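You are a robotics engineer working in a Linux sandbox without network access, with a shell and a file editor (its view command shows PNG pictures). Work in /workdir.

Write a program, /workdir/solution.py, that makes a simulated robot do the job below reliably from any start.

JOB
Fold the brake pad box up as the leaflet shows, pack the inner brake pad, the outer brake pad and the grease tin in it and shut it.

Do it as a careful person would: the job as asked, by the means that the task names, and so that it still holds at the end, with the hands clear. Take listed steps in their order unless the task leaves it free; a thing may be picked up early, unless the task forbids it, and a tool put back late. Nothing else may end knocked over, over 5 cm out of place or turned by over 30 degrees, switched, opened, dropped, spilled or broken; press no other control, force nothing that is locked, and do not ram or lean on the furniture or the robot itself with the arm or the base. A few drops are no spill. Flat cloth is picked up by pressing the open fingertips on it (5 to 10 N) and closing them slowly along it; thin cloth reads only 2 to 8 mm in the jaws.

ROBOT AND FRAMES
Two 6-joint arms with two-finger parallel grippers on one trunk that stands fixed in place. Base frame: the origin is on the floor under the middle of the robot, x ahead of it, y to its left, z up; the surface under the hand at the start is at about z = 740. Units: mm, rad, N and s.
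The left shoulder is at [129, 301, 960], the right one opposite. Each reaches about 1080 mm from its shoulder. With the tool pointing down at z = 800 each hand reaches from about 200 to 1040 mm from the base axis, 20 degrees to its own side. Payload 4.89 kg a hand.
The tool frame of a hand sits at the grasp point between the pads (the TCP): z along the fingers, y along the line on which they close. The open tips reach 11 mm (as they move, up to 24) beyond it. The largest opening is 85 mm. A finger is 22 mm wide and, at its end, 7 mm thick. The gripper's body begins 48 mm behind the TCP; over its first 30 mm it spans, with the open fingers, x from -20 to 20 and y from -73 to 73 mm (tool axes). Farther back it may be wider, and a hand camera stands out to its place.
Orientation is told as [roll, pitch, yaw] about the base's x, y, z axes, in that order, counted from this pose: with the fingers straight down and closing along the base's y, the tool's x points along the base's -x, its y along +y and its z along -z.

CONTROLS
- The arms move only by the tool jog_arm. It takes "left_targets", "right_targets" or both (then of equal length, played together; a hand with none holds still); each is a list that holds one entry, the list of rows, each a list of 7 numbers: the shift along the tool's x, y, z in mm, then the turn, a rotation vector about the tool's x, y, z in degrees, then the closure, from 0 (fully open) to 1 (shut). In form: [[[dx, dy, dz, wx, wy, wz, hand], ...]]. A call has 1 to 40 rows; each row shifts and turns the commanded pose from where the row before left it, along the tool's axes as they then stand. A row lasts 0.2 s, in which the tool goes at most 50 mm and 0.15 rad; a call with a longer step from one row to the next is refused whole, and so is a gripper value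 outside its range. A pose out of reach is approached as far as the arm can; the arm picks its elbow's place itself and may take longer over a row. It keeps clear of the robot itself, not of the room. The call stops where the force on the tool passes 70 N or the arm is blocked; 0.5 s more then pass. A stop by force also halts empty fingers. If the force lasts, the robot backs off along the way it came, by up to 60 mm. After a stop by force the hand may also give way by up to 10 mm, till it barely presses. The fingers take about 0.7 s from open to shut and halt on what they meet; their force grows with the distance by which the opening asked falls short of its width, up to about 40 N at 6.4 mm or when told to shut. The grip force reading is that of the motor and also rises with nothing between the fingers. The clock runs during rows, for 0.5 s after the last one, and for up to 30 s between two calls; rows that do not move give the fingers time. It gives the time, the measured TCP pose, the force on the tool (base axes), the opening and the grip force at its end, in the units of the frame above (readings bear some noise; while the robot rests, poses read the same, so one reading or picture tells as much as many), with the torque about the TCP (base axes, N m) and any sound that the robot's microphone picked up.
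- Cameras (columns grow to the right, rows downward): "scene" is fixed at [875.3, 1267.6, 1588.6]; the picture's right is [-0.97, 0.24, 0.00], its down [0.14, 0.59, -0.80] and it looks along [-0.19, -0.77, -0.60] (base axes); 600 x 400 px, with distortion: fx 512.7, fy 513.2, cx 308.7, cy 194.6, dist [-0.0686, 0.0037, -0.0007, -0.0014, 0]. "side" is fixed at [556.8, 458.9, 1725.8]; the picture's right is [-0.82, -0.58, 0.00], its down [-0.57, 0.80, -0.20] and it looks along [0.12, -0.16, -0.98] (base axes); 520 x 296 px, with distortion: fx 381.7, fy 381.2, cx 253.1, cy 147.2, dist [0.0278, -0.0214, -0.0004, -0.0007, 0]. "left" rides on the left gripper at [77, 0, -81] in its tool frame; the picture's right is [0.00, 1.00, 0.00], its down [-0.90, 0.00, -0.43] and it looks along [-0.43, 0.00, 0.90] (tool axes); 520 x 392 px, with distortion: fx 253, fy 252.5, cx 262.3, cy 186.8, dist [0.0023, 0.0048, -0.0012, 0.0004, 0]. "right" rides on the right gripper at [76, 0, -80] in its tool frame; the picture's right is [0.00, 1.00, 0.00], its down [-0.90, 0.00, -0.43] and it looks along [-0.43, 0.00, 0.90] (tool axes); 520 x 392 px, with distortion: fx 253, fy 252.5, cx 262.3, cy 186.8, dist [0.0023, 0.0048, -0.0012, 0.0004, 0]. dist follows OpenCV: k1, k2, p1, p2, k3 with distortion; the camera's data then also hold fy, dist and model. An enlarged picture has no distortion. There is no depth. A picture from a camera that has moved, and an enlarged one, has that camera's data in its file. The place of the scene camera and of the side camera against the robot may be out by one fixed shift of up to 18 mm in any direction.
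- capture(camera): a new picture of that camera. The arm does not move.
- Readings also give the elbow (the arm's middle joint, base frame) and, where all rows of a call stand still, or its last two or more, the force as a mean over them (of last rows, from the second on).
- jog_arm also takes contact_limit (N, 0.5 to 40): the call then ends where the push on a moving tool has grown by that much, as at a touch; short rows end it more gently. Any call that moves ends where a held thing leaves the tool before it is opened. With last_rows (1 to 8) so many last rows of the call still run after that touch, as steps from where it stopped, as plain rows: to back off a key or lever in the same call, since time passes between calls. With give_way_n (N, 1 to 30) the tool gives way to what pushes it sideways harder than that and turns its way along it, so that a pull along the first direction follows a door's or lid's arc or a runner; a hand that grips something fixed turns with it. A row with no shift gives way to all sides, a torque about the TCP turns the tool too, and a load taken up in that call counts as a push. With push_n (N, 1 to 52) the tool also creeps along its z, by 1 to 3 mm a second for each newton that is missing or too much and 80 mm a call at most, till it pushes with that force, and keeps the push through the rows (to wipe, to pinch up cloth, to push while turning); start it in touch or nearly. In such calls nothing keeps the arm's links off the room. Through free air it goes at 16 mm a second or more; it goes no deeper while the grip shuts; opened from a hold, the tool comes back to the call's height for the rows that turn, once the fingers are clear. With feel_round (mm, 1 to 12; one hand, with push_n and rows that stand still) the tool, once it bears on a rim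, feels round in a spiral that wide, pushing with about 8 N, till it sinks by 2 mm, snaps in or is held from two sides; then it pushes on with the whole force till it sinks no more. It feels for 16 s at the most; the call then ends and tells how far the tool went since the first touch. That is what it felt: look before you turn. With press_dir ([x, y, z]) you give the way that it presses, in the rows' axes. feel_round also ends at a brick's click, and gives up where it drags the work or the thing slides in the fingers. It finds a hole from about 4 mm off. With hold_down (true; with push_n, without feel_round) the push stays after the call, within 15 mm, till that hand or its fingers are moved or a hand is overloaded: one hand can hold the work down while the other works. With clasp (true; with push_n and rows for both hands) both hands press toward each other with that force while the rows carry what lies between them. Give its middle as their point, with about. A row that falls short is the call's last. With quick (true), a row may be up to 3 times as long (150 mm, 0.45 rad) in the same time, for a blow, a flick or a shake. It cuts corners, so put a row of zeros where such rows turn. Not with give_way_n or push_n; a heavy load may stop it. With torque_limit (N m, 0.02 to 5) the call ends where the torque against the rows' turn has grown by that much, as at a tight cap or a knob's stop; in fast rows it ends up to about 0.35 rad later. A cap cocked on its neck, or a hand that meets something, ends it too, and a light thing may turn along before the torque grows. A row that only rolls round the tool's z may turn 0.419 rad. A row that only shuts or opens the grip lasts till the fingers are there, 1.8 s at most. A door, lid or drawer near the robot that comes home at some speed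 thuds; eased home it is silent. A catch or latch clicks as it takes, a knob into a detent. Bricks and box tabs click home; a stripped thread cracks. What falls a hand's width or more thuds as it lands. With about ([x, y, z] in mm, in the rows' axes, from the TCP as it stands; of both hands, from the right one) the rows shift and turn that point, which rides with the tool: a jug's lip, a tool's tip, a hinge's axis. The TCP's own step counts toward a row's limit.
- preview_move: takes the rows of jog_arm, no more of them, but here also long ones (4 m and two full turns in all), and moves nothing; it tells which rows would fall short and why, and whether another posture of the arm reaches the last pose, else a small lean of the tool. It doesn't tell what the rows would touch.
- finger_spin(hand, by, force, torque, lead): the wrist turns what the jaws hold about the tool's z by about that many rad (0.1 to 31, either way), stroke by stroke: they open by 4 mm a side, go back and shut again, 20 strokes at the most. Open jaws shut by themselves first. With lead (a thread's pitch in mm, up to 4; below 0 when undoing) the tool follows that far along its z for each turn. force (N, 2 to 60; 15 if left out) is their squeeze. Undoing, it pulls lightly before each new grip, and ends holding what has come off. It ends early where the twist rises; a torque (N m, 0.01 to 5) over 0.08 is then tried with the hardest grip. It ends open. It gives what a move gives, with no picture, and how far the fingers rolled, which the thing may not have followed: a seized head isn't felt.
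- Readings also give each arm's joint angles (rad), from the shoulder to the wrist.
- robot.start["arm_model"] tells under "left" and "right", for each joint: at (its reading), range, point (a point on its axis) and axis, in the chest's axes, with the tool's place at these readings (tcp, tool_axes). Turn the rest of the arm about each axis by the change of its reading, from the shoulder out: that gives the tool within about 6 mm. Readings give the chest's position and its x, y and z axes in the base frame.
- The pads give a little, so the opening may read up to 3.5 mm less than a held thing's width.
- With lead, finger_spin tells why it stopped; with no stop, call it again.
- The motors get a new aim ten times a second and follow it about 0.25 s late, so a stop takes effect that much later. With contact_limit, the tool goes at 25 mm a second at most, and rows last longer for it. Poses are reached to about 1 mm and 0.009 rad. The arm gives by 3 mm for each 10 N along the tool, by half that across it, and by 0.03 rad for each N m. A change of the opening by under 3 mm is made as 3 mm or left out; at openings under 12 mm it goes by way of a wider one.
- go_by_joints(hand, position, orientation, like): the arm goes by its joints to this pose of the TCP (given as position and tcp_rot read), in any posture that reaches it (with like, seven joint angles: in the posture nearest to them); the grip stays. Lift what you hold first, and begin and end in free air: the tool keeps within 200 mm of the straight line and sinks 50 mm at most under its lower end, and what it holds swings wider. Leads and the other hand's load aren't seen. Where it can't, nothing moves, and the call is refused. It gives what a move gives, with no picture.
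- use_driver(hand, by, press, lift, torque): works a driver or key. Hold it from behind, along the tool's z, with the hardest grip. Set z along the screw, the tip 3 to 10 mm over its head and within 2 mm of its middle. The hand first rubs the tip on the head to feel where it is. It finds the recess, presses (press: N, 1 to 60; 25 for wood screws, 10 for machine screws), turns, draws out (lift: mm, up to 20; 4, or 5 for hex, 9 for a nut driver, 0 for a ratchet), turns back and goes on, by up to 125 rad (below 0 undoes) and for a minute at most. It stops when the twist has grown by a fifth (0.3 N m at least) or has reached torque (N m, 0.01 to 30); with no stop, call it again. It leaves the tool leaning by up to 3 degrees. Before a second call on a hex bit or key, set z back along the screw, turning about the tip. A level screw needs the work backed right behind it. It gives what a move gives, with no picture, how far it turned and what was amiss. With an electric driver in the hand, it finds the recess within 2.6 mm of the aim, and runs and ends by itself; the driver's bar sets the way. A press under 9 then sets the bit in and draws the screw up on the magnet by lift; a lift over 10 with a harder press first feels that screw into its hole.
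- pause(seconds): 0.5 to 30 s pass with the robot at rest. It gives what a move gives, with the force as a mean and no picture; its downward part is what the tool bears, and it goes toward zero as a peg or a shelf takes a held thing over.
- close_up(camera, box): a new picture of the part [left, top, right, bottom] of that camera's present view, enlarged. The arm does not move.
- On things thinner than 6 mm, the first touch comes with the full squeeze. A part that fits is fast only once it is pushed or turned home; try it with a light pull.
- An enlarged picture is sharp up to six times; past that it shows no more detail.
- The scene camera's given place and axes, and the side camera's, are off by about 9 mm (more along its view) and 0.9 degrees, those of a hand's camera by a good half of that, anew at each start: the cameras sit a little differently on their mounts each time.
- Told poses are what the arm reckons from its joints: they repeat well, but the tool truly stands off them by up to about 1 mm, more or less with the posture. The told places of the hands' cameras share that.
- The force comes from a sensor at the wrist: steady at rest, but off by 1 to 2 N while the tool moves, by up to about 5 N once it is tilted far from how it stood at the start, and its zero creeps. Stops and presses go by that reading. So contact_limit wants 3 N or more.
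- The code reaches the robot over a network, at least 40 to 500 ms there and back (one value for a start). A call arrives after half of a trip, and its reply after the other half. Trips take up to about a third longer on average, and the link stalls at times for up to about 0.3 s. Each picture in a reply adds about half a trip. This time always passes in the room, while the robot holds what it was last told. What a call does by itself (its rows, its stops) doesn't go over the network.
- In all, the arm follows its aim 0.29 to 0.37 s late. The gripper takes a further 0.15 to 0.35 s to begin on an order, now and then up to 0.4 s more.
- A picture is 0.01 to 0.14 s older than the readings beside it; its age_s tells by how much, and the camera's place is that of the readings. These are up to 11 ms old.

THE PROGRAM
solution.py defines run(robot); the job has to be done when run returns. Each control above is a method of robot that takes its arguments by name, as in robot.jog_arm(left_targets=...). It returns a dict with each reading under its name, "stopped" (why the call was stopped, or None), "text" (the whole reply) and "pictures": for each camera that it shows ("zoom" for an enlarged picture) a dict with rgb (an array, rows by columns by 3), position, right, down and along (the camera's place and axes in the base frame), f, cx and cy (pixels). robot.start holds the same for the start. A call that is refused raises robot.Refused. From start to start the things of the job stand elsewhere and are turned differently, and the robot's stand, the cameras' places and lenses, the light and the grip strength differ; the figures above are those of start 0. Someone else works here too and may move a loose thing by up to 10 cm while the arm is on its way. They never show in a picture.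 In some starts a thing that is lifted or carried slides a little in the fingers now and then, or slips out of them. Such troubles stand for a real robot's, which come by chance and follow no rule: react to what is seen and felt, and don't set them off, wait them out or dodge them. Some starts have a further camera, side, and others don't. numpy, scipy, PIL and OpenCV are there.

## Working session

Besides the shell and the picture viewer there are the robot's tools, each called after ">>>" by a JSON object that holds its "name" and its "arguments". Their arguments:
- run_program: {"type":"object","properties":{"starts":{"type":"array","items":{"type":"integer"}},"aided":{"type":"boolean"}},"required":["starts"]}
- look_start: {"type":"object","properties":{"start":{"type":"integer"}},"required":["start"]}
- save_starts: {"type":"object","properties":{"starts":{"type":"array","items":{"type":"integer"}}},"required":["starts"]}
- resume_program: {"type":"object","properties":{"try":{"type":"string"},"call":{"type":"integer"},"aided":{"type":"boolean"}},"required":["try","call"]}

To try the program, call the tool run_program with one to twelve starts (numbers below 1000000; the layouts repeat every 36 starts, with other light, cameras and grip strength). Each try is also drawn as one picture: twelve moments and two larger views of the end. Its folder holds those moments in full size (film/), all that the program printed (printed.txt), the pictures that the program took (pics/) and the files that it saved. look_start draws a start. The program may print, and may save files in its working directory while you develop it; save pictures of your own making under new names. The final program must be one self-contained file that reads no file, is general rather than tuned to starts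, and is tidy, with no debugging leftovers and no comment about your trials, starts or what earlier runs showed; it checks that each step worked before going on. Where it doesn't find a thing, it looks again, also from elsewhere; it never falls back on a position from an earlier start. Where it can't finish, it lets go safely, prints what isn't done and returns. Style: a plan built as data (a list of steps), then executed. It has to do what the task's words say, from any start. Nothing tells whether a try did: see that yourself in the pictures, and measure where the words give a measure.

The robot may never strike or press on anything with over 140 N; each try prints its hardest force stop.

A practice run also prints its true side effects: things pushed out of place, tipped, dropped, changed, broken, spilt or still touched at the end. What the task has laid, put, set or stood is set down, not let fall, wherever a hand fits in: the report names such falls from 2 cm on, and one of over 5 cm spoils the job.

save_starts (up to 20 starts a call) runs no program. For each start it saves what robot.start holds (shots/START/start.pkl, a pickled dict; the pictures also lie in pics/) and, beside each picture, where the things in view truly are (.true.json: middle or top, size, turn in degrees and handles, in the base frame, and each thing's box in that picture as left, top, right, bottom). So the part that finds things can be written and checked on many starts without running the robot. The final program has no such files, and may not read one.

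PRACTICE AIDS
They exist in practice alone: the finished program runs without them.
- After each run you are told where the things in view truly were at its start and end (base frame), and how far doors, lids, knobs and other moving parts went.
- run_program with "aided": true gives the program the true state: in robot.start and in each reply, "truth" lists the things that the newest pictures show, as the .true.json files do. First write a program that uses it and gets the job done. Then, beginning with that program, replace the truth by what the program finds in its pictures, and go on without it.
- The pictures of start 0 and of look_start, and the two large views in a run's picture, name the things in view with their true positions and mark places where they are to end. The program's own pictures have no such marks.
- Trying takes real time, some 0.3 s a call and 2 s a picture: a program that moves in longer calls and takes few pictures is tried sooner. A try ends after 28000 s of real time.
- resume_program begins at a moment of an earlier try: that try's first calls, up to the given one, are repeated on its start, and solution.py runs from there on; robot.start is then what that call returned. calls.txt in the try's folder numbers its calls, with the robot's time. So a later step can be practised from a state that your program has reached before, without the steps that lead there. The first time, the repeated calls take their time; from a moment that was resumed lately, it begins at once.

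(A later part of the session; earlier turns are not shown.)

```bash
cd /workdir; cat src/e_plan.py src/f_arms.py
```

```text
# ---------------------------------------------------------------- the room

def thing_balls(name, place):
    """Centres of balls of radius 25 that cover a pad or the tin."""
    return place.to_base(np.array([(x, 0, 5) for x in ((-32, 0, 32) if SOLIDS[name] is PAD else (0,))]))


def nearest(points, others):
    """Least distance from each set of points to the others."""
    return cKDTree(others).query(points)[0].min(-1)


class Room:
    """What is known of the workplace, and how far an arm keeps from everything in it."""

    def __init__(self):
        self.table = self.leaflet = self.box = None
        self.angles, self.things = dict(FLAT), {}

    def from_leaflet(self, points):
        if self.leaflet is None:
            return points[..., 2] - TABLE_Z - LEAFLET_HEIGHT
        x, y, z = np.moveaxis(self.leaflet.to_local(points), -1, 0)
        face = unit(vec(-LEAFLET_HEIGHT, LEAFLET_RIDGE))
        before = np.maximum.reduce([face[0] * y + face[1] * z, y - LEAFLET_DEPTH, z - LEAFLET_HEIGHT])
        return np.hypot(np.maximum(before, 0), np.maximum(abs(x) - LEAFLET_HALF, 0))

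    def from_wall(self, points):
        """The table's edge behind the leaflet counts as a wall."""
        if self.leaflet is None:
            return np.full(points.shape[:-1], np.inf)
        back = self.leaflet.axes[:, 1] @ self.table.axes[:, :2]
        i = np.argmax(abs(back))
        return TABLE_HALF[i] - np.sign(back[i]) * self.table.to_local(points)[..., i]

    def from_table_edge(self, points):
        return (TABLE_HALF - abs(self.table.to_local(points)[..., :2])).min(-1)

    def loose(self, but=()):
        return np.concatenate([np.zeros((1, 3))] + [thing_balls(*thing) for thing in self.things.items()
                                                    if thing[0] not in but])

    def card(self, above=-1):
        """Points on the box's card, but for those that lie lower than above."""
        if self.box is None:
            return np.zeros((1, 3))
        points = card_points(self.angles)
        return np.concatenate([np.zeros((1, 3)), self.box.to_base(points[points[:, 2] > above])])

    def margin(self, hand, tips, Rs, but=()):
        """For each pose how many mm the arm has to spare, and the balls that cover it."""
        arm = Posture(hand, tips, Rs)
        around = np.minimum(self.from_leaflet(arm.balls), self.from_wall(arm.balls)) - RADII - 10
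        stand = np.maximum(arm.balls[..., 0] - 150, arm.balls[..., 2] - 820) - RADII
        things = self.loose(but)
        low = gaps(arm.balls[:, :12], RADII[:12], things, np.full(len(things), 25.))
        return np.minimum.reduce([arm.slack, around.min(1), stand.min(1), 2 * low + 16]), arm.balls


def between(balls, others):
    """Gap from each of several arms to all of the other arm's poses."""
    return gaps(balls, RADII, others.reshape(-1, 3), np.tile(RADII, len(others)))


def from_card(balls, card):
    return gaps(balls[:, :len(GRIPPER)], GRIPPER[:, 3], card, np.zeros(len(card)))


# ---------------------------------------------------------------- routes and viewpoints

REST = {'left': (vec(380, 450, 1080), tool(-X)), 'right': (vec(380, -370, 1080), tool(-X))}
ROW_SHIFT, ROW_TURN = 45, 7.5


def unwound(hand, pose):
    """A hand's axes as a lean and a heading that runs on through the wrist's range."""
    arm, R = Posture(hand, *stack([pose])), pose[1]
    axis = np.cross(-Z, R[:, 2])
    lean = axis / max(np.linalg.norm(axis), 1e-9) * np.degrees(np.arctan2(np.linalg.norm(axis), -R[2, 2]))
    about = arm.pan[0] + 180 - arm.roll[0]
    return np.append(lean, about + wrap(bearing(spin(-lean) @ R[:, 0]) - about))


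def routes(hand, start, goal):
    """Ways between two poses, as lists of poses: up, across at some height, and down."""
    def over(pose, height):
        tip = pose[0] + max(height - pose[0][2], 0) * Z
        arm = Posture(hand, *stack([(tip, pose[1])]))
        inward = unit((arm.shoulder[0] - tip) * (1, 1, 0))
        return tip + inward * np.clip((25 - arm.slack[0]) / 2, 0, (tip[2] - pose[0][2]) / 2)
    first, last = unwound(hand, start), unwound(hand, goal)
    for height in TABLE_Z + vec(0, 70, 130, 210, 290, 360):
        up, down = over(start, height), over(goal, height)
        middle = (up + down) / 2
        aside = np.cross(unit(down - up + 1e-3), Z)
        for bend in [k * (REST[hand][0] - middle) * (1, 1, 0) for k in (0, .3, .6, 1)] + [130 * aside, -130 * aside]:
            stops = [(start[0], first), (up, first), (middle + bend, (first + last) / 2), (down, last), (goal[0], last)]
            poses = []
            for (p, a), (q, b) in zip(stops, stops[1:]):
                n = int(np.ceil(max(np.linalg.norm(q - p) / ROW_SHIFT, np.linalg.norm(b - a) / ROW_TURN) - 1e-6))
                poses += [(p + (q - p) * k, spin((a + (b - a) * k)[:3]) @ tool(heading((a + (b - a) * k)[3])))
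                          for k in np.arange(1, n + 1) / max(n, 1)]
            yield poses or [goal]


def plan_route(room, hand, start, goal, other, carried=None):
    """The shortest way that keeps clear of everything, or None. other are the other arm's balls."""
    card = room.card(6)

    def margins(poses):
        tips, Rs = stack(poses)
        spare, balls = room.margin(hand, tips, Rs, [carried])
        free = 2 * from_card(balls, card)
        if carried:
            load = np.array([thing_balls(carried, Place(tip + 12 * Z, bearing(R[:, 0]))) for tip, R in poses])
            free = np.minimum(free, 2 * nearest(load, card) - 50)
        return np.minimum.reduce([spare, free, between(balls, other[None]) - 10])

    def height_cost(poses):
        return sum(tip[2] - TABLE_Z for tip, _ in poses) / 50 if carried else 0
    least = min(margins([start, goal]).min(), 2) - 2
    ways = [(len(poses) + height_cost(poses) + (np.maximum(20 - spare, 0) ** 2).sum() / 40, poses)
            for poses in routes(hand, start, goal) for spare in [margins(poses)] if spare.min() >= least]
    return min(ways, key=lambda way: way[0])[1] if ways else None


def side_step(room, hand, start, other):
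    """A short straight way that takes a hand as far as can be from the other arm."""
    shifts = np.array([70 * unit(vec(*way)) for way in itertools.product((-1, 0, 1), repeat=3) if any(way)])
    tips = (start[0] + np.linspace(0, 1, 5)[:, None, None] * shifts).reshape(-1, 3)
    spare, balls = room.margin(hand, tips, np.tile(start[1], (len(tips), 1, 1)))
    spare = np.minimum(spare, 2 * from_card(balls, room.card())).reshape(5, -1)
    gap = between(balls, other[None]).reshape(5, -1)
    clear = (spare.min(0) >= np.minimum(spare[0], 5) - 1) & (gap.min(0) >= gap[0] - 1)
    return [(tip, start[1]) for tip in tips.reshape(5, -1, 3)[1:, np.argmax(gap[-1] - 1000 * ~clear)]] * int(clear.any())


LEANS = [(X, 0)] + [(heading(to), lean) for lean in (15, 30, 45) for to in range(0, 360, 45)]
LOOK_AXES = np.array([tool(heading(yaw), *lean) for lean in LEANS for yaw in range(0, 360, 30)])
CAMERA_AT = vec(77, 0, -105)
CAMERA_AXES = np.array([(0, -.9, -.43), (1, 0, 0), (0, -.43, .9)])
SIGHT = unit(vec(-.19, 0, .98))


def viewpoints(room, hand, points, others, distance, cost):
    """(score, pose) for the poses from which a hand's camera best sees the points.

    cost(eyes, Rs) adds to their price; others are the other arm's balls, now and to come.
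    """
    Rs = np.tile(LOOK_AXES, (3, 1, 1))
    far = np.repeat(distance * vec(1, 1.2, 1.5), len(LOOK_AXES))
    eyes = (points.min(0) + points.max(0)) / 2 - far[:, None] * (Rs @ SIGHT)
    tips = eyes - Rs @ CAMERA_AT
    spare, balls = room.margin(hand, tips, Rs)
    spare = np.minimum.reduce([spare, between(balls, others) - 25, from_card(balls, room.card()) - 25])
    keep = spare > 12
    if not keep.any():
        return []
    Rs, far, eyes, tips, spare = Rs[keep], far[keep], eyes[keep], tips[keep], spare[keep]
    rays = points - eyes[:, None]
    x, y, z = np.moveaxis(rays @ Rs @ CAMERA_AXES, -1, 0)
    inside = (abs(x) < .95 * z) & (y > -.68 * z) & (y < .13 * z)
    to_balls = others[0] - eyes[:, None]
    along = np.clip(rays @ to_balls.transpose(0, 2, 1) / (rays ** 2).sum(-1, keepdims=True), 0, 1)
    apart = (to_balls ** 2).sum(-1)[:, None] - along ** 2 * (rays ** 2).sum(-1, keepdims=True)
    seen = inside & (apart > (RADII + 5) ** 2).all(-1)
    score = 100 * seen.mean(1) + np.minimum(spare, 30) / 2 - 40 * far / distance - cost(eyes, Rs)
    return [(score[i], (tips[i], Rs[i])) for i in np.argsort(-score)[:60:3]]


def angle_to(Rs, R):
    return np.degrees(np.arccos(np.clip(((Rs * R).sum((-1, -2)) - 1) / 2, -1, 1)))


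def slant(rays, direction):
    return np.degrees(np.arccos(np.clip(rays @ unit(direction) / np.linalg.norm(rays, axis=-1), -1, 1)))


# ---------------------------------------------------------------- choosing hands and places

def moves_of(actions):
    parts = [action.moves + action.rise + action.rest if isinstance(action, Lift) else getattr(action, 'moves', [action])
             for action in actions]
    return [move for part in parts for move in part if isinstance(move, Move)]


def key_poses(moves, spacing=35):
    """A thinned list of poses that stands for the moves, with the way in and out from above."""
    kept = [(moves[0].tip + 50 * Z, moves[0].R), (moves[-1].tip + 50 * Z, moves[-1].R)]
    extremes = [pick(moves, key=lambda move: move.tip[i]) for i in range(2) for pick in (min, max)]
    for apart, some in ((5, extremes), (spacing, moves)):
        for move in some:
            if min(np.linalg.norm(move.tip - tip) for tip, _ in kept) > apart:
                kept.append(move[:2])
    return stack(kept)


PRESS_AXES = [(tool(heading(to + twist), heading(to), lean), lean / 6 + (twist > 0))
              for lean in (12, 21, 30) for to in range(0, 360, 45) for twist in (0, 45, 90, 180, 270, 315)]
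ENOUGH = 25


class Chooser:
    """The ways to make one fold from these angles: which hand works, and how the other holds."""

    def __init__(self, fold_, angles):
        self.ways = []
        card = np.concatenate([card_points({**angles, **stage}) for stage in [{}] + fold_.stages])
        card = np.concatenate([-100 * Z[None], card[card[:, 2] > 8]])
        tips, Rs = stack([resting_on(vec(x, y, CARD), R) for x, y in fold_.spots for R, _ in PRESS_AXES])
        cost = np.tile([cost for _, cost in PRESS_AXES], len(fold_.spots))
        balls, radii = gripper_balls(tips, Rs), GRIPPER[:, 3]
        free = from_card(balls, card)
        for R in fold_.facings:
            actions = fold_.actions(R, angles)
            poses = key_poses(moves_of(actions))
            worker = gripper_balls(*poses).reshape(-1, 3)
            room = np.minimum(3 * free, gaps(balls, radii, worker, np.tile(radii, len(poses[0]))) + 8)
            keep = np.flatnonzero(room > 5)
            keep = keep[np.argsort(cost[keep] - np.minimum(room[keep], ENOUGH), kind='stable')]
            self.ways.append((actions, poses, tips[keep], Rs[keep], cost[keep], room[keep]))

    def best(self, room, place, but=()):
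        """(margin, working hand, its actions, the holding hand's pose in the box frame)"""
        best, top = (-np.inf, None, None, None), -np.inf
        for (actions, poses, tips, Rs, cost, free), hand in itertools.product(self.ways, HANDS):
            spare, worker = room.margin(hand, *place.pose(poses), but)
            limit = min(spare.min(), ENOUGH)
            if limit - 2 <= top:
                continue
            held, holder = room.margin(OTHER[hand], *place.pose((tips, Rs)), but)
            bound = np.minimum(np.minimum(held, free), limit)
            order = np.argsort(cost - bound, kind='stable')
            for i in range(0, len(order), 24):
                some = order[i:i + 24]
                if bound[some[0]] - cost[some[0]] <= top:
                    break
                margin = np.minimum(bound[some], between(holder[some], worker))
                k = np.argmax(margin - cost[some])
                if margin[k] - cost[some[k]] > top:
                    top, best = margin[k] - cost[some[k]], (margin[k], hand, actions, (tips[some[k]], Rs[some[k]]))
        return best


class Shutter:
    """The two ways to share out the shutting between the hands."""
    swing = key_poses([LID_WAIT] + LID_SWING + LID_TUCK)
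    tuck = key_poses([FLAP_WAIT] + BACKSTOP + FLAP_TUCK)
    ways = [(None, swing), (None, tuck)]

    def best(self, room, place, but=()):
        """(margin, the hand that swings the lid)"""
        margins = []
        for hand in HANDS:
            a, swinger = room.margin(hand, *place.pose(self.swing), but)
            b, tucker = room.margin(OTHER[hand], *place.pose(self.tuck), but)
            margins.append((min(a.min(), b.min(), between(swinger, tucker).min() + 5, ENOUGH), hand))
        return max(margins)


def footing(choosers):
    """The points of the box frame at which fingers work low over the table."""
    tips = np.concatenate([way[1][0] for chooser in choosers for way in chooser.ways])
    return tips[tips[:, 2] < 30]


def way_of_box(start, goal):
    """Places that the box passes: it slides, then it turns."""
    shift, turn = goal.origin - start.origin, wrap(goal.yaw - start.yaw)
    slid = [start.moved(*(k * shift)[:2]) for k in np.linspace(0, 1, int(np.linalg.norm(shift) / 25) + 2)]
    return slid, [slid[-1].moved(0, 0, k * turn) for k in np.linspace(0, 1, int(abs(turn) / 5) + 2)]


def on_table(room, place, choosers):
    """How far the box, and the fingers that bear on the table, keep from its edges."""
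    tips = np.concatenate([footing(choosers), raised(PANELS['floor'].outline, 0)])
    return room.from_table_edge(place.to_base(tips[tips[:, 2] < 13])).min() + 10


def work_place(room, choosers, effort):
    """The nearest place for the box at which all these steps are in easy reach.

    The box stays where it is unless another place gives more margin than the effort of a move.
    """
    card, order = card_points(room.angles)[::3], list(choosers)
    options = sorted((np.hypot(dx, dy) / 60 + (turn != 0) * (6 + abs(turn) / 15) + effort * any((dx, dy, turn)),
                      dx, dy, turn)
                     for dx, dy in itertools.product(range(-560, 561, 20), repeat=2) for turn in range(-45, 46, 15))
    best, top = room.box, -np.inf
    for cost, *change in options:
        if ENOUGH - cost <= top:
            break
        place = room.box.moved(*change)
        if max(np.hypot(place.origin[0] - 60, place.origin[1] - y) for y in (420, -420)) > 960:
            continue
        margin = min(on_table(room, place, choosers) - 5, room.from_leaflet(place.to_base(card)).min() - 15, ENOUGH)
        if margin - cost <= max(top, -10) or min(room.from_leaflet(passed.to_base(card)).min()
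                                                 for passed in way_of_box(room.box, place)[1]) < 15:
            continue
        for chooser in list(order):
            margin = min(margin, chooser.best(room, place, SOLIDS)[0])
            if margin - cost <= top:
                order.insert(0, order.pop(order.index(chooser)))
                break
        else:
            best, top = place, margin - cost
    return best


SLIDE_AXES = [(tool(heading(to + twist), heading(to), lean), lean / 5 + (twist > 0))
              for lean in (8, 20, 30, 40) for to in range(0, 360, 30) for twist in (0, 90, 180, 270)]


def presses(room, hand, spots, places, but, card):
    """Ways for a hand to press on one of the spots all along the places, the best first.

    Each is (margin less cost, spot, tool axes, the arm's balls).
    """
    ways = [(spot, R, cost) for spot in spots for R, cost in SLIDE_AXES]
    margin, arms = ENOUGH, []
    for place, lift in ((places[0], 50), (places[0], 0), (places[len(places) // 2], 0), (places[-1], 0)):
        tips, Rs = stack([resting_on(place.to_base(spot) + lift * Z, R) for spot, R, _ in ways])
        spare, balls = room.margin(hand, tips, Rs, but)
        margin = np.minimum(np.minimum(margin, spare), 3 * from_card(balls, card(place)))
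        arms.append(balls)
    arms = np.stack(arms, 1)
    return sorted([(margin[i] - cost, spot, R, arms[i]) for i, (spot, R, cost) in enumerate(ways) if margin[i] > 3],
                  key=lambda way: -way[0])


def box_presses(room, places, turning, height):
    """{hand: (spot, tool axes)} for sliding the box with one hand or turning it with two."""
    standing = card_points(room.angles)
    standing = np.concatenate([-100 * Z[None], standing[standing[:, 2] > 8]])
    spots = [(0, 0)]
    if height == CARD:
        spots = [(60, 45), (-60, 45), (60, -45), (-60, -45)] + [(0, 200)] * (room.angles['lid'] < 5) if turning else [
            (0, 0), (0, 45), (0, -45)]
    ways = {hand: presses(room, hand, raised(spots, height), places, SOLIDS, lambda place: place.to_base(standing))
            for hand in HANDS}
    if turning:
        found = [(min(a[0], b[0]) + np.linalg.norm(a[1] - b[1]) / 20, {'left': a[1:3], 'right': b[1:3]})
                 for a, b in itertools.product(ways['left'][::6][:40], ways['right'][::6][:40])
                 if np.linalg.norm(a[1] - b[1]) > 140 and between(a[3], b[3]).min() > 15]
    else:
        found = [(way[0], {hand: way[1:3]}) for hand in HANDS for way in ways[hand][:1]]
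    if not found:
        raise Trouble('the box is out of reach for sliding')
    return max(found, key=lambda way: way[0])[1]


def free_ground(room, name, balls):
    """How far a thing, given by its balls at each of some places, lies from all else on the table."""
    return np.minimum.reduce([nearest(balls, room.card()) - 25, nearest(balls, room.loose([name])) - 50,
                              room.from_leaflet(balls).min(1) - 32, room.from_table_edge(balls).min(1) - 40])


SHIFTS = raised(sorted(itertools.product(range(-450, 451, 15), repeat=2), key=lambda shift: np.hypot(*shift)), 0)


def thing_slide(room, name):
    """(contacts, places) for the shortest slide that brings a thing to where a hand can grasp it."""
    thing, standing = room.things[name], room.card(8)
    balls = thing_balls(name, thing)
    shifts = SHIFTS[free_ground(room, name, balls + SHIFTS[:, None]) > 6]
    least = min(free_ground(room, name, balls[None])[0] - 3, 4)
    for slack, wanted in ((0, 18), (12, 8)):
        passable = (shift for shift in shifts
                    if free_ground(room, name, balls + np.linspace(0, 1, 16)[:, None, None] * shift).min() > least - slack)
        good = (shift for shift in passable if best_grasp(room, name, thing.moved(*shift[:2])) > wanted)
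        for shift in itertools.islice(good, 30):
            places = way_of_box(thing, thing.moved(*shift[:2]))[0]
            found = [(way[0], {hand: way[1:3]}) for hand in HANDS
                     for way in presses(room, hand, [THING_HEIGHT * Z], places, [name], lambda _: standing)[:1]]
            if found:
                return max(found, key=lambda way: way[0])[1], places
    raise Trouble(f'there is no way to slide the {name}')


# Where each thing goes in the box, and the direction across which the jaws then hold it.
BERTHS = {INNER: (vec(-49, 3, CARD), X), OUTER: (vec(49, 3, CARD), X), GREASE: (vec(0, 3, CARD), Y)}
GRASP_OPENING, CARRY_HEIGHT, CROSS_HEIGHT = 62, 30, 58
OPEN_FINGERS = np.array([(0, s * y, -z) for s in (-1, 1) for y, z in ((36, 12), (38, 32), (46, 56))], float)
DOORSTEPS = raised([(-160, -20), (160, -20), (0, -160), (-160, -110), (160, -110)], CARRY_HEIGHT)


def grasp_margins(room, name, hand, tips, Rs):
    """How many mm a hand has to spare in these poses round a thing, with its fingers open."""
    spare, balls = room.margin(hand, tips, Rs, [name])
    fingers = tips[:, None] + OPEN_FINGERS @ Rs.transpose(0, 2, 1)
    return np.minimum.reduce([spare, room.margin(hand, tips + 45 * Z, Rs, [name])[0], 3 * from_card(balls, room.card(8)),
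                              3 * (nearest(fingers, room.loose([name])) - 30), 3 * (nearest(fingers, room.card()) - 9)])


def grasps(room, name, thing, hand):
    """(margins, tips, tool axes) for the ways in which a hand can take a thing across its width."""
    tips, Rs = stack([(thing.origin - Z, tool(heading(thing.yaw + turn)))
                      for turn in range(0, 360, 180 if SOLIDS[name] is PAD else 30)])
    return np.minimum(grasp_margins(room, name, hand, tips, Rs), ENOUGH), tips, Rs


def best_grasp(room, name, thing):
    return max(grasps(room, name, thing, hand)[0].max() for hand in HANDS)


def parking(room, name, hand, grasp, keep_off):
    """(worth, pose) for setting down a thing held in this grasp, near by but off these points."""
    best = (-np.inf, None)
    for turn in (0, -45, 45, -90, 90):
        place = Place(grasp[0] * (1, 1, 0) + TABLE_Z * Z, bearing(grasp[1][:, 0]) + turn)
        balls = thing_balls(name, place) + SHIFTS[:, None]
        free = np.minimum(free_ground(room, name, balls), nearest(balls, keep_off) - 10)
        shifts, free = SHIFTS[free > 15][::2], free[free > 15][::2]
        if len(shifts):
            tips, Rs = place.origin - Z + shifts, np.tile(tool(heading(place.yaw)), (len(shifts), 1, 1))
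            worth = (np.minimum.reduce([grasp_margins(room, name, hand, tips, Rs), free, np.full(len(free), 1.6 * ENOUGH)])
                     - np.linalg.norm(shifts, axis=1) / 25 - abs(turn) / 30)
            i = np.argmax(worth)
            best = max(best, (worth[i], (tips[i], Rs[i])), key=lambda way: way[0])
    return best


def clearing(room, name, keep_off):
    """(hand, grasp, where to set it down) for taking a thing off these points."""
    ways = [(worth + 2 * margin, hand, (tip, R), pose) for hand in HANDS
            for margin, tip, R in sorted(zip(*grasps(room, name, room.things[name], hand)), key=lambda way: -way[0])[:2]
            if margin > 0 for worth, pose in [parking(room, name, hand, (tip, R), keep_off)] if pose]
    if not ways:
        raise Trouble(f'there is no free place for the {name}')
    return max(ways, key=lambda way: way[0])[1:]


def packing(room, name, options):
    """(hand, grasp, the pose beside the box that a thing is carried to, its pose in the box)

    options are for each hand its grasps.
    """
    (berth, across), ways = BERTHS[name], []
    for (hand, (spare, tips, Rs)), side, step in itertools.product(options.items(), (-1, 1), DOORSTEPS):
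        R = tool(side * np.cross(across, Z))
        poses = [room.box.pose((tip, R)) for tip in (step, berth + CROSS_HEIGHT * Z, berth)]
        there = min(room.margin(hand, *stack(poses), SOLIDS)[0].min(), room.from_table_edge(poses[0][0]) + 10)
        margin = np.minimum(spare, there)
        worth = margin - angle_to(Rs, poses[0][1]) / 40 - np.linalg.norm(poses[0][0] - tips, axis=1) / 50
        ways += [(worth[i], hand, (tips[i], Rs[i]), (step, R), (berth, R)) for i in np.flatnonzero(margin > 0)]
    return max(ways, key=lambda way: way[0])[1:] if ways else None


# ---------------------------------------------------------------- moving the arms

def steps_to(start, moves):
    """Poses, one for each row, that lead through (tip, R, step) on straight lines."""
    poses, (p, R) = [], start
    for q, Q, step in moves:
        turn = turn_of(Q @ R.T)
        n = int(np.ceil(max(np.linalg.norm(q - p) / step, np.linalg.norm(turn) / ROW_TURN, 1) - 1e-6))
        poses += [(p + (q - p) * k, spin(turn * k) @ R) for k in np.arange(1, n + 1) / n]
        p, R = q, Q
    return poses


class Arms:
    """The two arms: what they were last told, what they read, and the rows that move them."""

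    def __init__(self, robot):
        self.robot, self.reading = robot, robot.start
        self.aim = {hand: self.pose(hand) for hand in HANDS}
        self.closure = {hand: np.clip(1 - self.opening(hand) / FULL_OPENING, 0, 1) for hand in HANDS}
        self.zero = {hand: np.zeros(3) for hand in HANDS}
        self.clicks = 0

    def note(self, reading):
        self.reading = reading
        self.clicks += reading['text'].count('click')

    def pose(self, hand):
        R = Rotation.from_euler('xyz', self.reading[hand + '_tcp_rot']).as_matrix() @ TOOL_DOWN
        return self.reading[hand + '_position'] + TIP * R[:, 2], R

    def opening(self, hand):
        return self.reading[hand + '_grip_width']

    def push(self, hand):
        """The force that the hand puts on what it touches."""
        return self.zero[hand] - self.reading[hand + '_contact_force']

    def posture(self, hand):
        return Posture(hand, *stack([self.pose(hand)]))

    def rows(self, hand, poses):
        rows, (tip, R) = [], self.aim[hand]
        for to, Q in poses:
            shift = (to - TIP * Q[:, 2] - tip + TIP * R[:, 2]) @ R
            rows.append([float(k) for k in (*shift, *turn_of(R.T @ Q), self.closure[hand])])
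            tip, R = to, Q
        return rows

    def play(self, paths, limit=None):
        """Run the hands through their poses together; a touch harder than limit is trouble."""
        count = max(len(path) for path in paths.values())
        for i in range(0, count, 40):
            parts = {hand: (path + path[-1:] * count)[i:min(i + 40, count)] for hand, path in paths.items()}
            targets = {hand + '_targets': [self.rows(hand, part)] for hand, part in parts.items()}
            self.note(self.robot.jog_arm(**targets, **({'contact_limit': limit} if limit else {})))
            self.aim.update({hand: part[-1] for hand, part in parts.items()})
            astray = any(np.linalg.norm(self.pose(hand)[0] - self.aim[hand][0])
                         > 12 + .7 * np.linalg.norm(self.push(hand)) for hand in parts)
            if self.reading['stopped'] or astray:
                self.aim = {hand: self.pose(hand) for hand in HANDS}
                raise Trouble(self.reading['stopped'] or 'an arm fell short of its aim')

    def go(self, hand, *moves, limit=None):
        self.play({hand: steps_to(self.aim[hand], moves)}, limit)

    def probe(self, hand, tip, R, limit):
        """Go slowly to a pose, or to the first touch on the way."""
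        try:
            self.go(hand, (tip, R, 2.5), limit=limit)
        except Trouble:
            self.wait(.5)

    def nudge(self, hand, shift, step, limit=None):
        self.go(hand, (self.aim[hand][0] + shift, self.aim[hand][1], step), limit=limit)

    def open(self, hand, width):
        if abs(self.closure[hand] - (1 - width / FULL_OPENING)) > .01:
            self.closure[hand] = 1 - width / FULL_OPENING
            self.nudge(hand, np.zeros(3), 1)

    def wait(self, seconds):
        self.note(self.robot.pause(seconds=seconds))

    def true_up(self, hand):
        """In free air: take out what the moves so far left over, and zero the force."""
        wanted, self.aim[hand] = self.aim[hand], self.pose(hand)
        self.play({hand: steps_to(self.aim[hand], [(*wanted, 10)]) + [wanted] * 2})
        self.zero[hand] = np.array(self.reading[hand + '_contact_force'], float)

    def settle(self, hand, push, along=None, rounds=3):
        """Creep till the hand pushes so, in all directions or along one; gives the shift of its aim."""
        start = self.aim[hand][0]
        for _ in range(rounds):
            give, missing = self.posture(hand).compliance(), push - self.push(hand)
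            if along is not None:
                give, missing = along @ give @ along * np.eye(3), missing @ along * along
            if np.linalg.norm(missing) < 1 + np.linalg.norm(push) / 25:
                break
            self.nudge(hand, give @ missing, 4)
        return self.aim[hand][0] - start
```

```bash
cd /workdir; sed -n 1,400p src/g_job.py
```

```text
# ---------------------------------------------------------------- the job

OVERVIEWS = [{'left': (vec(x, left, 1090), tool(-X, -X, lean)), 'right': (vec(x, right, 1090), tool(-X, -X, lean))}
             for x, left, right, lean in ((480, 350, -150, 0), (560, 520, 100, 10), (560, 100, -320, 10))]
OVERDRAW = 1.2


class Job:
    def __init__(self, robot):
        self.robot, self.arms, self.room = robot, Arms(robot), Room()
        self.cameras = {name: Camera(5, .5) if name in HANDS else Camera(12, .9) for name in robot.start['pictures']}
        self.pressing, self.held = set(), {}
        self.creased, self.named, self.packed, self.done = [], set(), [], []

    # ------------------------------------------------------------ getting about

    def route(self, hand, pose):
        """A free way to the pose, or None; the other hand makes way if it has nothing to do."""
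        arms, other = self.arms, OTHER[hand]

        def leg(start, goal):
            return plan_route(self.room, hand, start, goal, arms.posture(other).balls[0], self.held.get(hand))

        def plan():
            direct = leg(arms.aim[hand], pose)
            if direct or hand in self.held:
                return direct
            legs = leg(arms.aim[hand], REST[hand]), leg(REST[hand], pose)
            return legs[0] + legs[1] if all(legs) else None
        arms.aim[hand] = arms.pose(hand)
        near = between(Posture(hand, *stack([pose])).balls, arms.posture(other).balls)[0] < 30
        poses = None if near and self.is_idle(other) else plan()
        if poses is None and self.is_idle(other):
            self.part(other)
            poses = plan()
        return poses

    def follow(self, hand, poses):
        if poses is None:
            raise Trouble(f'the {hand} arm has no free way')
        if hand not in self.held:
            self.arms.closure[hand] = 1.
        self.arms.play({hand: poses})

    def travel(self, hand, pose):
        self.follow(hand, self.route(hand, pose))

    def part(self, hand):
        """Send a hand to its rest; where the arms bar each other's way, they first edge apart."""
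        arms, room = self.arms, self.room
        for mover in 3 * (hand, OTHER[hand]):
            if self.is_idle(hand) and self.is_idle(mover):
                arms.aim[mover], other = arms.pose(mover), arms.posture(OTHER[mover]).balls[0]
                poses = (plan_route(room, mover, arms.aim[mover], REST[mover], other)
                         or side_step(room, mover, arms.aim[mover], other))
                if poses:
                    self.follow(mover, poses)

    def is_idle(self, hand):
        return hand not in self.pressing and hand not in self.held and not self.is_resting(hand)

    def is_resting(self, hand):
        return np.linalg.norm(self.arms.pose(hand)[0] - REST[hand][0]) < 20

    def rest(self, hand):
        if not self.is_resting(hand):
            self.travel(hand, REST[hand])

    def approach(self, hand, pose, above=45, width=0):
        """Come down on a pose from above, stopping at any touch on the way."""
        if self.is_idle(OTHER[hand]):
            self.part(OTHER[hand])
        self.travel(hand, (pose[0] + above * Z, pose[1]))
        self.arms.open(hand, width)
        self.arms.true_up(hand)
        self.arms.go(hand, (*pose, 8), limit=6)

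    def press_on(self, hand, pose, force):
        """Set a hand's fingertips down at the pose and bear on what is there."""
        self.approach(hand, (pose[0] + 6 * Z, pose[1]), above=50)
        self.pressing.add(hand)
        self.arms.nudge(hand, -8 * Z, 4)
        self.arms.settle(hand, -force * Z, Z)
        if self.arms.push(hand)[2] > -force / 2 or abs(self.arms.pose(hand)[0][2] - pose[0][2]) > 6:
            raise Trouble(f'the {hand} hand came down at the wrong height')

    def lift_off(self, hand):
        if -self.arms.push(hand)[2] > 12:
            self.arms.settle(hand, -4 * Z, rounds=1)
        self.arms.go(hand, *[(self.arms.aim[hand][0] + up * Z, self.arms.aim[hand][1], step)
                             for up, step in ((8, 4), (60, 20))])
        self.pressing.discard(hand)

    def slide(self, contacts, places, force):
        """Draw something through the places with fingertips that bear on it."""
        def tips(place):
            return {hand: resting_on(place.to_base(spot), R) for hand, (spot, R) in contacts.items()}
        for hand in HANDS:
            if hand not in contacts:
                self.rest(hand)
        for hand, pose in tips(places[0]).items():
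            self.press_on(hand, pose, force)
        for i in range(0, len(places) - 1, 2):
            start, end = tips(places[i]), tips(places[min(i + 2, len(places) - 1)])
            rows = int(max(np.linalg.norm(end[hand][0] - start[hand][0]) for hand in contacts) / 6) + 1
            self.arms.play({hand: [(self.arms.aim[hand][0] + (end[hand][0] - start[hand][0]) * (k + 1) / rows, R)
                                   for k in range(rows)] for hand, (_, R) in contacts.items()})
            for hand in contacts:
                if np.hypot(*self.arms.push(hand)[:2]) > force + 4:
                    raise Trouble('the slide met something')
                self.arms.settle(hand, -force * Z, Z, rounds=1)
        for hand in contacts:
            self.lift_off(hand)

    # ------------------------------------------------------------ looking

    def capture(self, camera):
        picture = self.robot.capture(camera=camera)['pictures'][camera]
        return View(picture, self.cameras[camera], [self.arms.posture(hand).balls[0] for hand in HANDS])

    def go_look(self, hands, points, distance, cost=None, others=None):
        """Take one of these hands to where it sees the points well; gives that hand."""
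        middle, ways = points.mean(0), []
        for hand in hands:
            def price(eyes, Rs):
                return angle_to(Rs, self.arms.pose(hand)[1]) / 20 + (cost(eyes, Rs) if cost else slant(eyes - middle, Z) / 2)
            idle = len(hands) > 1 and self.is_idle(OTHER[hand])
            other = Posture(OTHER[hand], *stack([REST[OTHER[hand]]])) if idle else self.arms.posture(OTHER[hand])
            balls = other.balls if others is None else np.concatenate([other.balls, others])
            ways += [(*way, hand) for way in viewpoints(self.room, hand, points, balls, distance, price)]
        for _, pose, hand in sorted(ways, key=lambda way: -way[0]):
            if len(hands) > 1 and self.is_idle(OTHER[hand]):
                self.rest(OTHER[hand])
            poses = self.route(hand, pose)
            if poses:
                self.follow(hand, poses)
                return hand
        raise Trouble('no hand can get a view')

    def box_points(self):
        return self.room.card()[1::7]

    def see_box(self, view, guesses=(), unsure=()):
        """Update the box's place and the unsure creases from a view; gives how far it has moved."""
        room = self.room
        found = sight_box(view, room.box, [room.angles, *guesses], self.creased, unsure)
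        if found.share < .6:
            raise Trouble("the box isn't seen where it should be")
        moved = np.linalg.norm(found.place.to_base(RIMS['floor']) - room.box.to_base(RIMS['floor']), axis=-1).max()
        room.box = found.place
        room.angles.update({name: found.angles[name] for name in unsure})
        return moved

    def look_at_box(self, hands=HANDS, guesses=(), unsure=(), slope=0):
        """Find the box with a hand's camera, from other sides and from farther off if need be."""
        eyes_before = []
        for distance in (340, 400, 480):
            def cost(eyes, Rs):
                return abs(slant(eyes - self.room.box.origin, Z) - slope) / 2 + sum(
                    np.maximum(200 - np.linalg.norm(eyes - eye, axis=1), 0) / 5 for eye in eyes_before)
            view = self.capture(self.go_look(hands, self.box_points(), distance, cost))
            try:
                return self.see_box(view, guesses, unsure)
            except Trouble:
                eyes_before.append(view.position)
        raise Trouble("the box isn't found")

    def survey(self):
        """Find the blank, the table, the leaflet and the three things."""
        for poses in [{}] + OVERVIEWS:
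            for hand, pose in poses.items():
                self.travel(hand, pose)
            if self.take_in({name: self.capture(name) for name in self.cameras}):
                return
        raise Trouble("the blank, the table, the leaflet and the parts aren't all seen")

    def take_in(self, views):
        room, near = self.room, [views[hand] for hand in HANDS]
        fixed = [view for name, view in views.items() if name not in HANDS]
        rough, score = max((find_blank([view]) for view in views.values()), key=lambda match: match[1])
        box = max((sight_box(view, rough, [FLAT]) for view in near), key=lambda sighting: sighting.share)
        if score < .6 or box.share < .6:
            return False
        for view in fixed:
            view.camera.error = np.zeros(6)
            apparent = sight_box(view, box.place, [FLAT]).place
            view.camera.error[:3] = (box.place.origin - apparent.origin) @ view.told_axes
            fit_outline([view] + near, box.place, FLAT, cameras=[view.camera])
        table, table_score = find_table([views['scene']] + near, box.place)
        leaflet, leaflet_score = find_leaflet(views['scene'], table)
        if table_score < .3 or leaflet_score < .1:
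            return False
        room.box, room.table, room.leaflet = box.place, table, leaflet
        for solid, names in ((PAD, (INNER, OUTER)), (TIN, (GREASE,))):
            places = []
            for view in [views['scene']] + list(views.values()):
                for place in self.spot(view, solid, table.origin, 500):
                    if all(np.linalg.norm(place.origin - known.origin) > 42 for known in places):
                        places.append(place)
            room.things.update(zip(names, places))
        return len(room.things) == len(SOLIDS)

    def spot(self, view, solid, middle, half):
        """Places on the table or in the box at which the view shows such a thing, but for packed ones."""
        room = self.room
        ignored = [room.leaflet.to_base(LEAFLET_CORNERS)]
        berths = [room.box.to_base(BERTHS[name][0]) for name in self.packed]
        return [place for place in spot_things(view, solid, middle * (1, 1, 0) + TABLE_Z * Z, half, ignored)
                if room.from_table_edge(place.origin) > 10
                and all(np.linalg.norm(place.origin - berth) > 25 for berth in berths)]

    def look_at_thing(self, name):
        """Find a thing exactly, near where it was or else wherever a camera shows one."""
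        room, solid = self.room, SOLIDS[name]

        def leads():
            yield room.things[name].origin, 220
            if solid is PAD and name not in self.named:
                yield room.things[name].origin, 220
            yield room.things[name].origin, 380
            for camera in self.cameras.keys() - set(HANDS):
                for hand in HANDS:
                    self.rest(hand)
                for place in self.spot(self.capture(camera), solid, room.table.origin, 500):
                    yield place.origin, 260
            for x in (0, -280, 280):
                yield room.table.to_base(x * X), 450
        for middle, distance in leads():
            around = middle + raised([distance * .3 * heading(t)[:2] for t in range(0, 360, 45)], 0)
            hand = self.go_look(HANDS, around, distance)
            view = self.capture(hand)
            places = self.spot(view, solid, middle, int(.8 * distance))
            for place in sorted(places, key=lambda place: np.linalg.norm(place.origin - middle)):
                in_box = (abs(room.box.to_local(place.origin)[:2]) < (91, 74)).all()
                place, score = sight_thing(view, solid, Place(place.origin + in_box * CARD * Z, place.yaw))
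                if score > .55 and (solid is TIN or self.name_pad(hand, view, place) == name):
                    room.things[name] = place
                    return
        raise Trouble(f"the {name} isn't found")

    def name_pad(self, hand, view, place):
        """Read a pad's label in a close-up and note its place under that name."""
        uv = view.project(np.concatenate(placed(PAD, place)))
        box = np.clip([*(uv.min(0) - 6), *(uv.max(0) + 6)], 0, np.tile(view.seen.shape[::-1], 2))
        zoom = self.robot.close_up(camera=hand, box=[int(k) for k in box])['pictures']['zoom']
        name, lead = read_label(View(zoom, self.cameras[hand], []), place)
        things, other = self.room.things, OUTER if name == INNER else INNER
        if lead < .04 or name in self.packed:
            return None
        if other in things and not self.named and (np.linalg.norm(things[other].origin - place.origin)
                                                   < np.linalg.norm(things[name].origin - place.origin)):
            things[other] = things[name]
        things[name], self.named = place, {INNER, OUTER}
        return name

    def calibrate(self):
        """Learn how the hands' cameras sit, from views of the flat blank from several sides."""
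        room, views = self.room, []
        for hand in HANDS:
            self.rest(OTHER[hand])
            before = []

            def cost(eyes, Rs):
                return slant(eyes - room.box.origin, Z) / 4 - np.min([
                    np.minimum(angle_to(Rs, R), 150) / 4 + np.minimum(np.linalg.norm(eyes - eye, axis=1), 250) / 12
                    for eye, R in before] or [0], axis=0)
            for _ in range(3):
                views.append(self.capture(self.go_look([hand], self.box_points(), 340, cost)))
                before.append((views[-1].position, self.arms.pose(hand)[1]))
        self.see_box(views[-1])
        cameras = [self.cameras[hand] for hand in HANDS]
        found = fit_outline(views, room.box, FLAT, cameras=cameras, reaches=(18, 12, 5, 3))
        if found.share < .85:
            for camera in cameras:
                camera.error = np.zeros(6)
            raise Trouble("the views of the blank don't agree")
        for camera in cameras:
            camera.known = True
        room.box = found.place

    # ------------------------------------------------------------ making room

    def choosers(self):
        """The ways to do each of the steps that are still to come."""
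        angles, choosers = dict(self.room.angles), [Shutter()]
        for step in PLAN:
            if step.fold and step.name not in self.done:
                choosers.append(Chooser(step.fold, angles))
                angles.update(step.leaves)
        return choosers

    def make_room(self):
        """Slide the box to where both hands reach all that is left to do, and clear the table around it."""
        room, choosers, slides = self.room, self.choosers(), 0
        for _ in range(14):
            goal = work_place(room, choosers, 2 + 2 * slides)
            slid, turned = way_of_box(room.box, goal)
            card = card_points(room.angles)
            swept = np.concatenate([place.to_base(card[card[:, 2] < 25][::2]) for place in slid + turned])
            fingers = goal.to_base(footing(choosers))
            shift, turn = np.linalg.norm(goal.origin - room.box.origin), abs(wrap(goal.yaw - room.box.yaw))
            in_way = [name for name, thing in room.things.items()
                      if nearest(thing_balls(name, thing), fingers) < 43
                      or nearest(thing_balls(name, thing), swept) < (35 if shift or turn else 20)]
            if in_way:
                name = max(in_way, key=lambda name: best_grasp(room, name, room.things[name]))
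                self.clear_away(name, np.concatenate([points + radius * heading(t) for t in range(0, 360, 60)
                                                      for points, radius in ((swept[::2], 25), (fingers, 34))]))
            elif shift or turn:
                self.slide_box(*((slid[:8], False) if shift > 30 or not turn else (turned, True)))
                slides += shift < 175
            else:
                return
        raise Trouble("the box doesn't get to its place")

    def slide_box(self, places, turning):
        """The fingers creep on the card as they draw it, so they go farther than the box is to."""
        room, start, end = self.room, places[0], places[-1]
        beyond = start.moved(*(OVERDRAW * (end.origin - start.origin))[:2], OVERDRAW * (end.yaw - start.yaw))
        drawn = way_of_box(start, beyond)[turning]
        self.slide(box_presses(room, drawn, turning, CARD + THING_HEIGHT * (GREASE in self.packed)), drawn, 15)
        room.box = end
        self.look_at_box()

    def clear_away(self, name, keep_off):
        """Set a thing down off these points, unless it turns out to lie elsewhere."""
        was = self.room.things[name].origin
        self.look_at_thing(name)
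        if np.linalg.norm(self.room.things[name].origin - was) < 30:
            self.draw_near(name)
            hand, grasp, pose = clearing(self.room, name, keep_off)
            self.pick_up(name, hand, grasp)
            self.set_down(hand, pose)

    def draw_near(self, name):
        """Slide a thing that can't be grasped where it lies."""
        for _ in range(4):
            if best_grasp(self.room, name, self.room.things[name]) > 4:
                return
            contacts, places = thing_slide(self.room, name)
            self.slide(contacts, places, 9 if SOLIDS[name] is PAD else 6)
            self.room.things[name] = places[-1]
            self.look_at_thing(name)
        raise Trouble(f'the {name} stays out of reach')

    # ------------------------------------------------------------ folding

    def perform(self, hand, actions, shift=0):
        """Carry out a fold's actions while the other hand holds the box.

        shift is how far from its seen place the card was felt to be; it is given back.
        """
        arms, box = self.arms, self.room.box
        give = arms.posture(hand).compliance()

        def path(moves):
            return [(box.to_base(tip) + shift + give @ box.axes @ push, box.axes @ R, step) for tip, R, step, push in moves]
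        for kind, group in itertools.groupby(actions, type):
            action, *more = group
            if kind is Move:
                arms.go(hand, *path([action] + more))
            elif kind is Sweep:
                arms.go(hand, *path(action.moves), limit=12)
            elif kind is Lift:
                shift = self.lift_edge(hand, action)
            elif kind is Shove:
                self.shove(hand, action.end, shift)
            elif kind is Seat:
                for _ in range(3):
                    self.perform(hand, action.moves, shift)
                    if arms.clicks >= 2:
                        break
            elif kind is Dwell:
                arms.wait(action.seconds)
            elif kind is Brace:
                arms.settle(OTHER[hand], box.axes @ action.push)
            elif kind is Feel:
                along = None if action.along is None else box.axes @ action.along
                shift = shift + arms.settle(hand, box.axes @ action.push, along)
                if np.linalg.norm(shift) > 10:
                    raise Trouble("the finger doesn't meet the card where it should")
            elif kind is Meet:
                if arms.push(hand) @ box.axes @ action.push < action.push @ action.push:
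                    raise Trouble('the card has slipped from the finger')
            elif kind is Press:
                arms.settle(hand, box.axes @ action.push, Z)
                arms.wait(action.seconds)
                if not action.low < box.to_local(arms.pose(hand)[0])[2] < action.high:
                    raise Trouble("the fold doesn't go home")
        return shift

    def lift_edge(self, hand, lift):
        """Gives how far from its seen place the edge was felt."""
        arms, box = self.arms, self.room.box
        out, touch = box.axes @ lift.out, box.to_base(moves_of(lift.moves)[-1].tip)
        for _ in range(4):
            shift = self.perform(hand, lift.moves)
            felt = (arms.pose(hand)[0] - touch) @ out * out
```

```bash
cd /workdir; sed -n 400,650p src/g_job.py
```

```text
            felt = (arms.pose(hand)[0] - touch) @ out * out
            self.perform(hand, lift.rise, shift)
            if -arms.push(hand) @ out > lift.hold:
                self.perform(hand, lift.rest, shift)
                return felt
            arms.nudge(hand, 22 * out, 8)
        raise Trouble('the edge keeps slipping off the finger')

    def shove(self, hand, end, shift):
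        """The finger lifts a little as it pushes, so that the tabs ride over the floor."""
        arms, box = self.arms, self.room.box
        give, arms.clicks = arms.posture(hand).compliance(), 0
        for _ in range(16):
            _, back, up = arms.push(hand) @ box.axes
            if box.to_local(arms.pose(hand)[0] - shift)[1] < end:
                if back > -4:
                    raise Trouble('the inner wall has slipped from the finger')
                return
            if back < -32:
                break
            arms.nudge(hand, -2.5 * box.axes[:, 1] + give @ Z * np.clip(-.15 * back - up, -4, 6), 1.5)
        raise Trouble('the inner wall jams')

    def choose(self, chooser):
        """The best way to do a step here; the box is moved first if there is no good one."""
        room = self.room
        if min(chooser.best(room, room.box)[0], on_table(room, room.box, [chooser])) < 4:
            self.make_room()
        way = chooser.best(room, room.box)
        if way[0] < 0:
            raise Trouble('the hands have no room for this step')
        return way[1:]

    def crease(self, step):
        room = self.room
        hand, actions, hold = self.choose(Chooser(step.fold, room.angles))
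        holder = OTHER[hand]
        self.press_on(holder, room.box.pose(hold), 15)
        if self.look_at_box([hand]) > 12:
            raise Trouble('the box has been moved')
        self.creased += [name for name in step.leaves if name not in self.creased]
        self.approach(hand, room.box.pose(actions[0][:2]))
        self.pressing.add(hand)
        self.perform(hand, actions[1:])
        self.pressing.discard(hand)
        before, room.angles = room.angles, {**room.angles, **step.leaves}
        self.rest(hand)
        self.lift_off(holder)
        self.look_at_box([holder], [before], step.wanted, 22)

    # ------------------------------------------------------------ packing and shutting

    def pick_up(self, name, hand, grasp):
        arms = self.arms
        self.rest(OTHER[hand])
        self.approach(hand, grasp, width=GRASP_OPENING)
        arms.open(hand, 0)
        if not 40 < arms.opening(hand) < 50:
            arms.open(hand, GRASP_OPENING)
            raise Trouble(f"the {name} isn't in the jaws")
        self.held[hand] = name
        arms.nudge(hand, (CARRY_HEIGHT + 30 * (grasp[0][2] > TABLE_Z)) * Z, 8)

    def check_grip(self, hand):
        if not 40 < self.arms.opening(hand) < 50:
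            raise Trouble(f'the {self.held[hand]} has left the jaws')

    def let_down(self, hand, tip, R):
        """Lower what a hand holds till it stands with its foot at the tip's height, and let go."""
        arms = self.arms
        arms.true_up(hand)
        self.check_grip(hand)
        arms.probe(hand, tip - 2 * Z, R, 5)
        if arms.pose(hand)[0][2] > tip[2] + 13:
            raise Trouble(f'the {self.held[hand]} meets something on its way down')
        self.check_grip(hand)
        arms.open(hand, arms.opening(hand) + 7)
        self.room.things[self.held.pop(hand)] = Place(tip + Z, bearing(R[:, 0]))
        arms.nudge(hand, 70 * Z, 12)

    def set_down(self, hand, pose):
        self.travel(hand, (pose[0] + CARRY_HEIGHT * Z, pose[1]))
        self.let_down(hand, *pose)

    def pack(self, name):
        room, arms = self.room, self.arms
        self.look_at_thing(name)
        self.draw_near(name)
        way = packing(room, name, {hand: grasps(room, name, room.things[name], hand) for hand in HANDS})
        if way is None:
            raise Trouble(f'no hand reaches both the {name} and its place in the box')
        hand, grasp, doorstep, berth = way
        self.pick_up(name, hand, grasp)
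        self.travel(hand, room.box.pose(doorstep))
        stops = [doorstep[0] * (1, 1, 0) + 80 * Z, berth[0] + 80 * Z, berth[0]]
        crossing = Posture(hand, *room.box.pose(stack([(tip, berth[1]) for tip in stops]))).balls
        watcher = self.go_look([OTHER[hand]], self.box_points(), 340, others=crossing)
        if self.see_box(self.capture(watcher)) > 15:
            raise Trouble('the box has been moved')
        self.check_grip(hand)
        (tip, _), (low, R) = arms.pose(hand), room.box.pose(berth)
        arms.go(hand, *[(over * (1, 1, 0) + (TABLE_Z + CROSS_HEIGHT) * Z, R, step) for over, step in ((tip, 12), (low, 25))])
        self.let_down(hand, low - Z, R)
        arms.go(hand, (tip + 45 * Z, R, 25))
        place, score = sight_thing(self.capture(watcher), SOLIDS[name], Place(low, bearing(R[:, 0])))
        if score < .4:
            raise Trouble(f"the {name} isn't seen in its place in the box")
        del room.things[name]
        self.packed.append(name)

    def shut(self):
        room, arms = self.room, self.arms
        self.look_at_box()
        swinger, = self.choose(Shutter())
        tucker = OTHER[swinger]
        self.rest(swinger)
        self.approach(tucker, room.box.pose(FLAP_WAIT[:2]))
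        self.pressing.add(tucker)
        self.approach(swinger, room.box.pose(LID_WAIT[:2]), above=20)
        self.pressing.add(swinger)
        if self.see_box(self.capture(tucker)) > 10:
            raise Trouble('the box has been moved')

        def path(moves):
            return [room.box.pose(move[:3]) for move in moves]
        arms.go(tucker, *path(BACKSTOP))
        arms.go(swinger, *path(LID_SWING), limit=10)
        arms.go(tucker, *path(FLAP_REACH))
        arms.play({swinger: [move[:2] for move in path(LID_TUCK)], tucker: [move[:2] for move in path(FLAP_TUCK)]}, 20)
        arms.go(tucker, *path([flap_finger(-130, 70)]))
        arms.go(swinger, *path(LID_PRESS), limit=8)
        arms.wait(6)
        self.lift_off(swinger)
        self.pressing.clear()
        before, room.angles = room.angles, {**room.angles, **SHUT}
        self.look_at_box(guesses=[before], unsure=SHUT, slope=52)

    # ------------------------------------------------------------ trouble

    def back_off(self):
        """Take the load off both hands and draw them up out of the work."""
        arms = self.arms
        for hand in sorted(HANDS, key=lambda hand: np.linalg.norm(arms.push(hand))):
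            tip, R = arms.pose(hand)
            if hand in self.held and not 40 < arms.opening(hand) < 50:
                self.room.things[self.held.pop(hand)] = Place(tip * (1, 1, 0) + TABLE_Z * Z, bearing(R[:, 0]))
            if tip[2] < TABLE_Z + 80:
                arms.go(hand, (tip, R, 4), (tip + (TABLE_Z + 85 - tip[2]) * Z, R, 12))
        self.pressing.clear()

    def let_go(self):
        """Get out of the work, and set down on the table what is held."""
        self.back_off()
        for hand, name in list(self.held.items()):
            pose = parking(self.room, name, hand, self.arms.pose(hand), self.room.card())[1]
            if pose is None:
                raise Trouble(f'there is no free place for the {name}')
            self.set_down(hand, pose)

    def recover(self, unsure):
        self.let_go()
        if self.room.table is not None:
            self.look_at_box(unsure=unsure, slope=22 * bool(unsure))

    def leave(self):
        self.let_go()
        for hand in HANDS:
            self.rest(hand)


# ---------------------------------------------------------------- the plan

Step = namedtuple('Step', 'name do wanted fold leaves', defaults=({}, None, {}))
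SHUT = {'back wall': 88, 'lid': 92, 'flap': 85}


def folding(name, fold_, leaves, wanted):
    """A step that makes a fold, the angles that it should leave, and the ranges that count as done."""
    step = Step(name, lambda job: job.crease(step), wanted, fold_, leaves)
    return step


def side_up(s):
    side = SIDE_NAME[s]
    return folding(f'fold up the {side}side', side_fold(s),
                   {side + 'side': 95, side + 'front ear': -44, side + 'back ear': -44}, {side + 'side': (84, 112)})


def ears_in(s):
    side = SIDE_NAME[s]
    return folding(f'fold in the {side}ears', ear_fold(s), {side + 'side': 92, side + 'front ear': 87, side + 'back ear': 87},
                   {side + 'side': (82, 105), side + 'front ear': (65, 125), side + 'back ear': (65, 125)})


def wing_in(s):
    wing = SIDE_NAME[s] + 'wing'
    return folding(f"fold the lid's {wing}", wing_fold(s), {wing: 93}, {wing: (84, 115)})


def pack_step(name):
    return Step(f'pack the {name}', lambda job: job.pack(name))


PLAN = [
    Step('find the blank and the parts', Job.survey),
    Step('slide the blank within reach', Job.make_room),
    Step("learn how the hands' cameras sit", Job.calibrate),
    side_up(-1), side_up(1), ears_in(-1), ears_in(1),
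    folding('fold up the front wall and roll it over the ears', front_fold(),
            {'front wall': 90, 'wall top': 90, 'inner wall': 90}, {'front wall': (82, 100)}),
    wing_in(-1), wing_in(1),
    folding("fold the lid's flap", flap_fold(), {'flap': 60}, {'flap': (44, 80)}),
    folding('crease the lid', lid_lift(), {'lid': 24}, {'lid': (13, 45)}),
    folding('raise the back wall', back_fold(), {'back wall': 33, 'lid': 25}, {'back wall': (20, 70)}),
    pack_step(INNER), pack_step(OUTER), pack_step(GREASE),
    Step('shut the lid and tuck in its flap', Job.shut, {'back wall': (80, 100), 'lid': (83, 105)}),
]
ATTEMPTS = 5


def carry_out(job, step):
    """Try a step till it is seen to have worked; gives what went wrong last, or None."""
    for _ in range(ATTEMPTS):
        try:
            step.do(job)
            amiss = [name for name, (low, high) in step.wanted.items() if not low <= job.room.angles[name] <= high]
            if not amiss:
                return None
            reason = ', '.join(f'the {name} stands at {job.room.angles[name]:.0f} degrees' for name in amiss)
        except (Trouble, job.robot.Refused) as trouble:
            reason = str(trouble)
            with contextlib.suppress(Trouble, job.robot.Refused):
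                job.recover([name for name in {**step.leaves, **step.wanted} if name in job.creased])
        print(f'{step.name}: {reason}')
    return reason


def run(robot):
    job = Job(robot)
    for step in PLAN:
        if carry_out(job, step):
            print('Not done:', '; '.join(left.name for left in PLAN if left.name not in job.done))
            break
        job.done.append(step.name)
    else:
        print('The box is folded, packed and shut.')
    with contextlib.suppress(Trouble, robot.Refused):
        job.leave()
```

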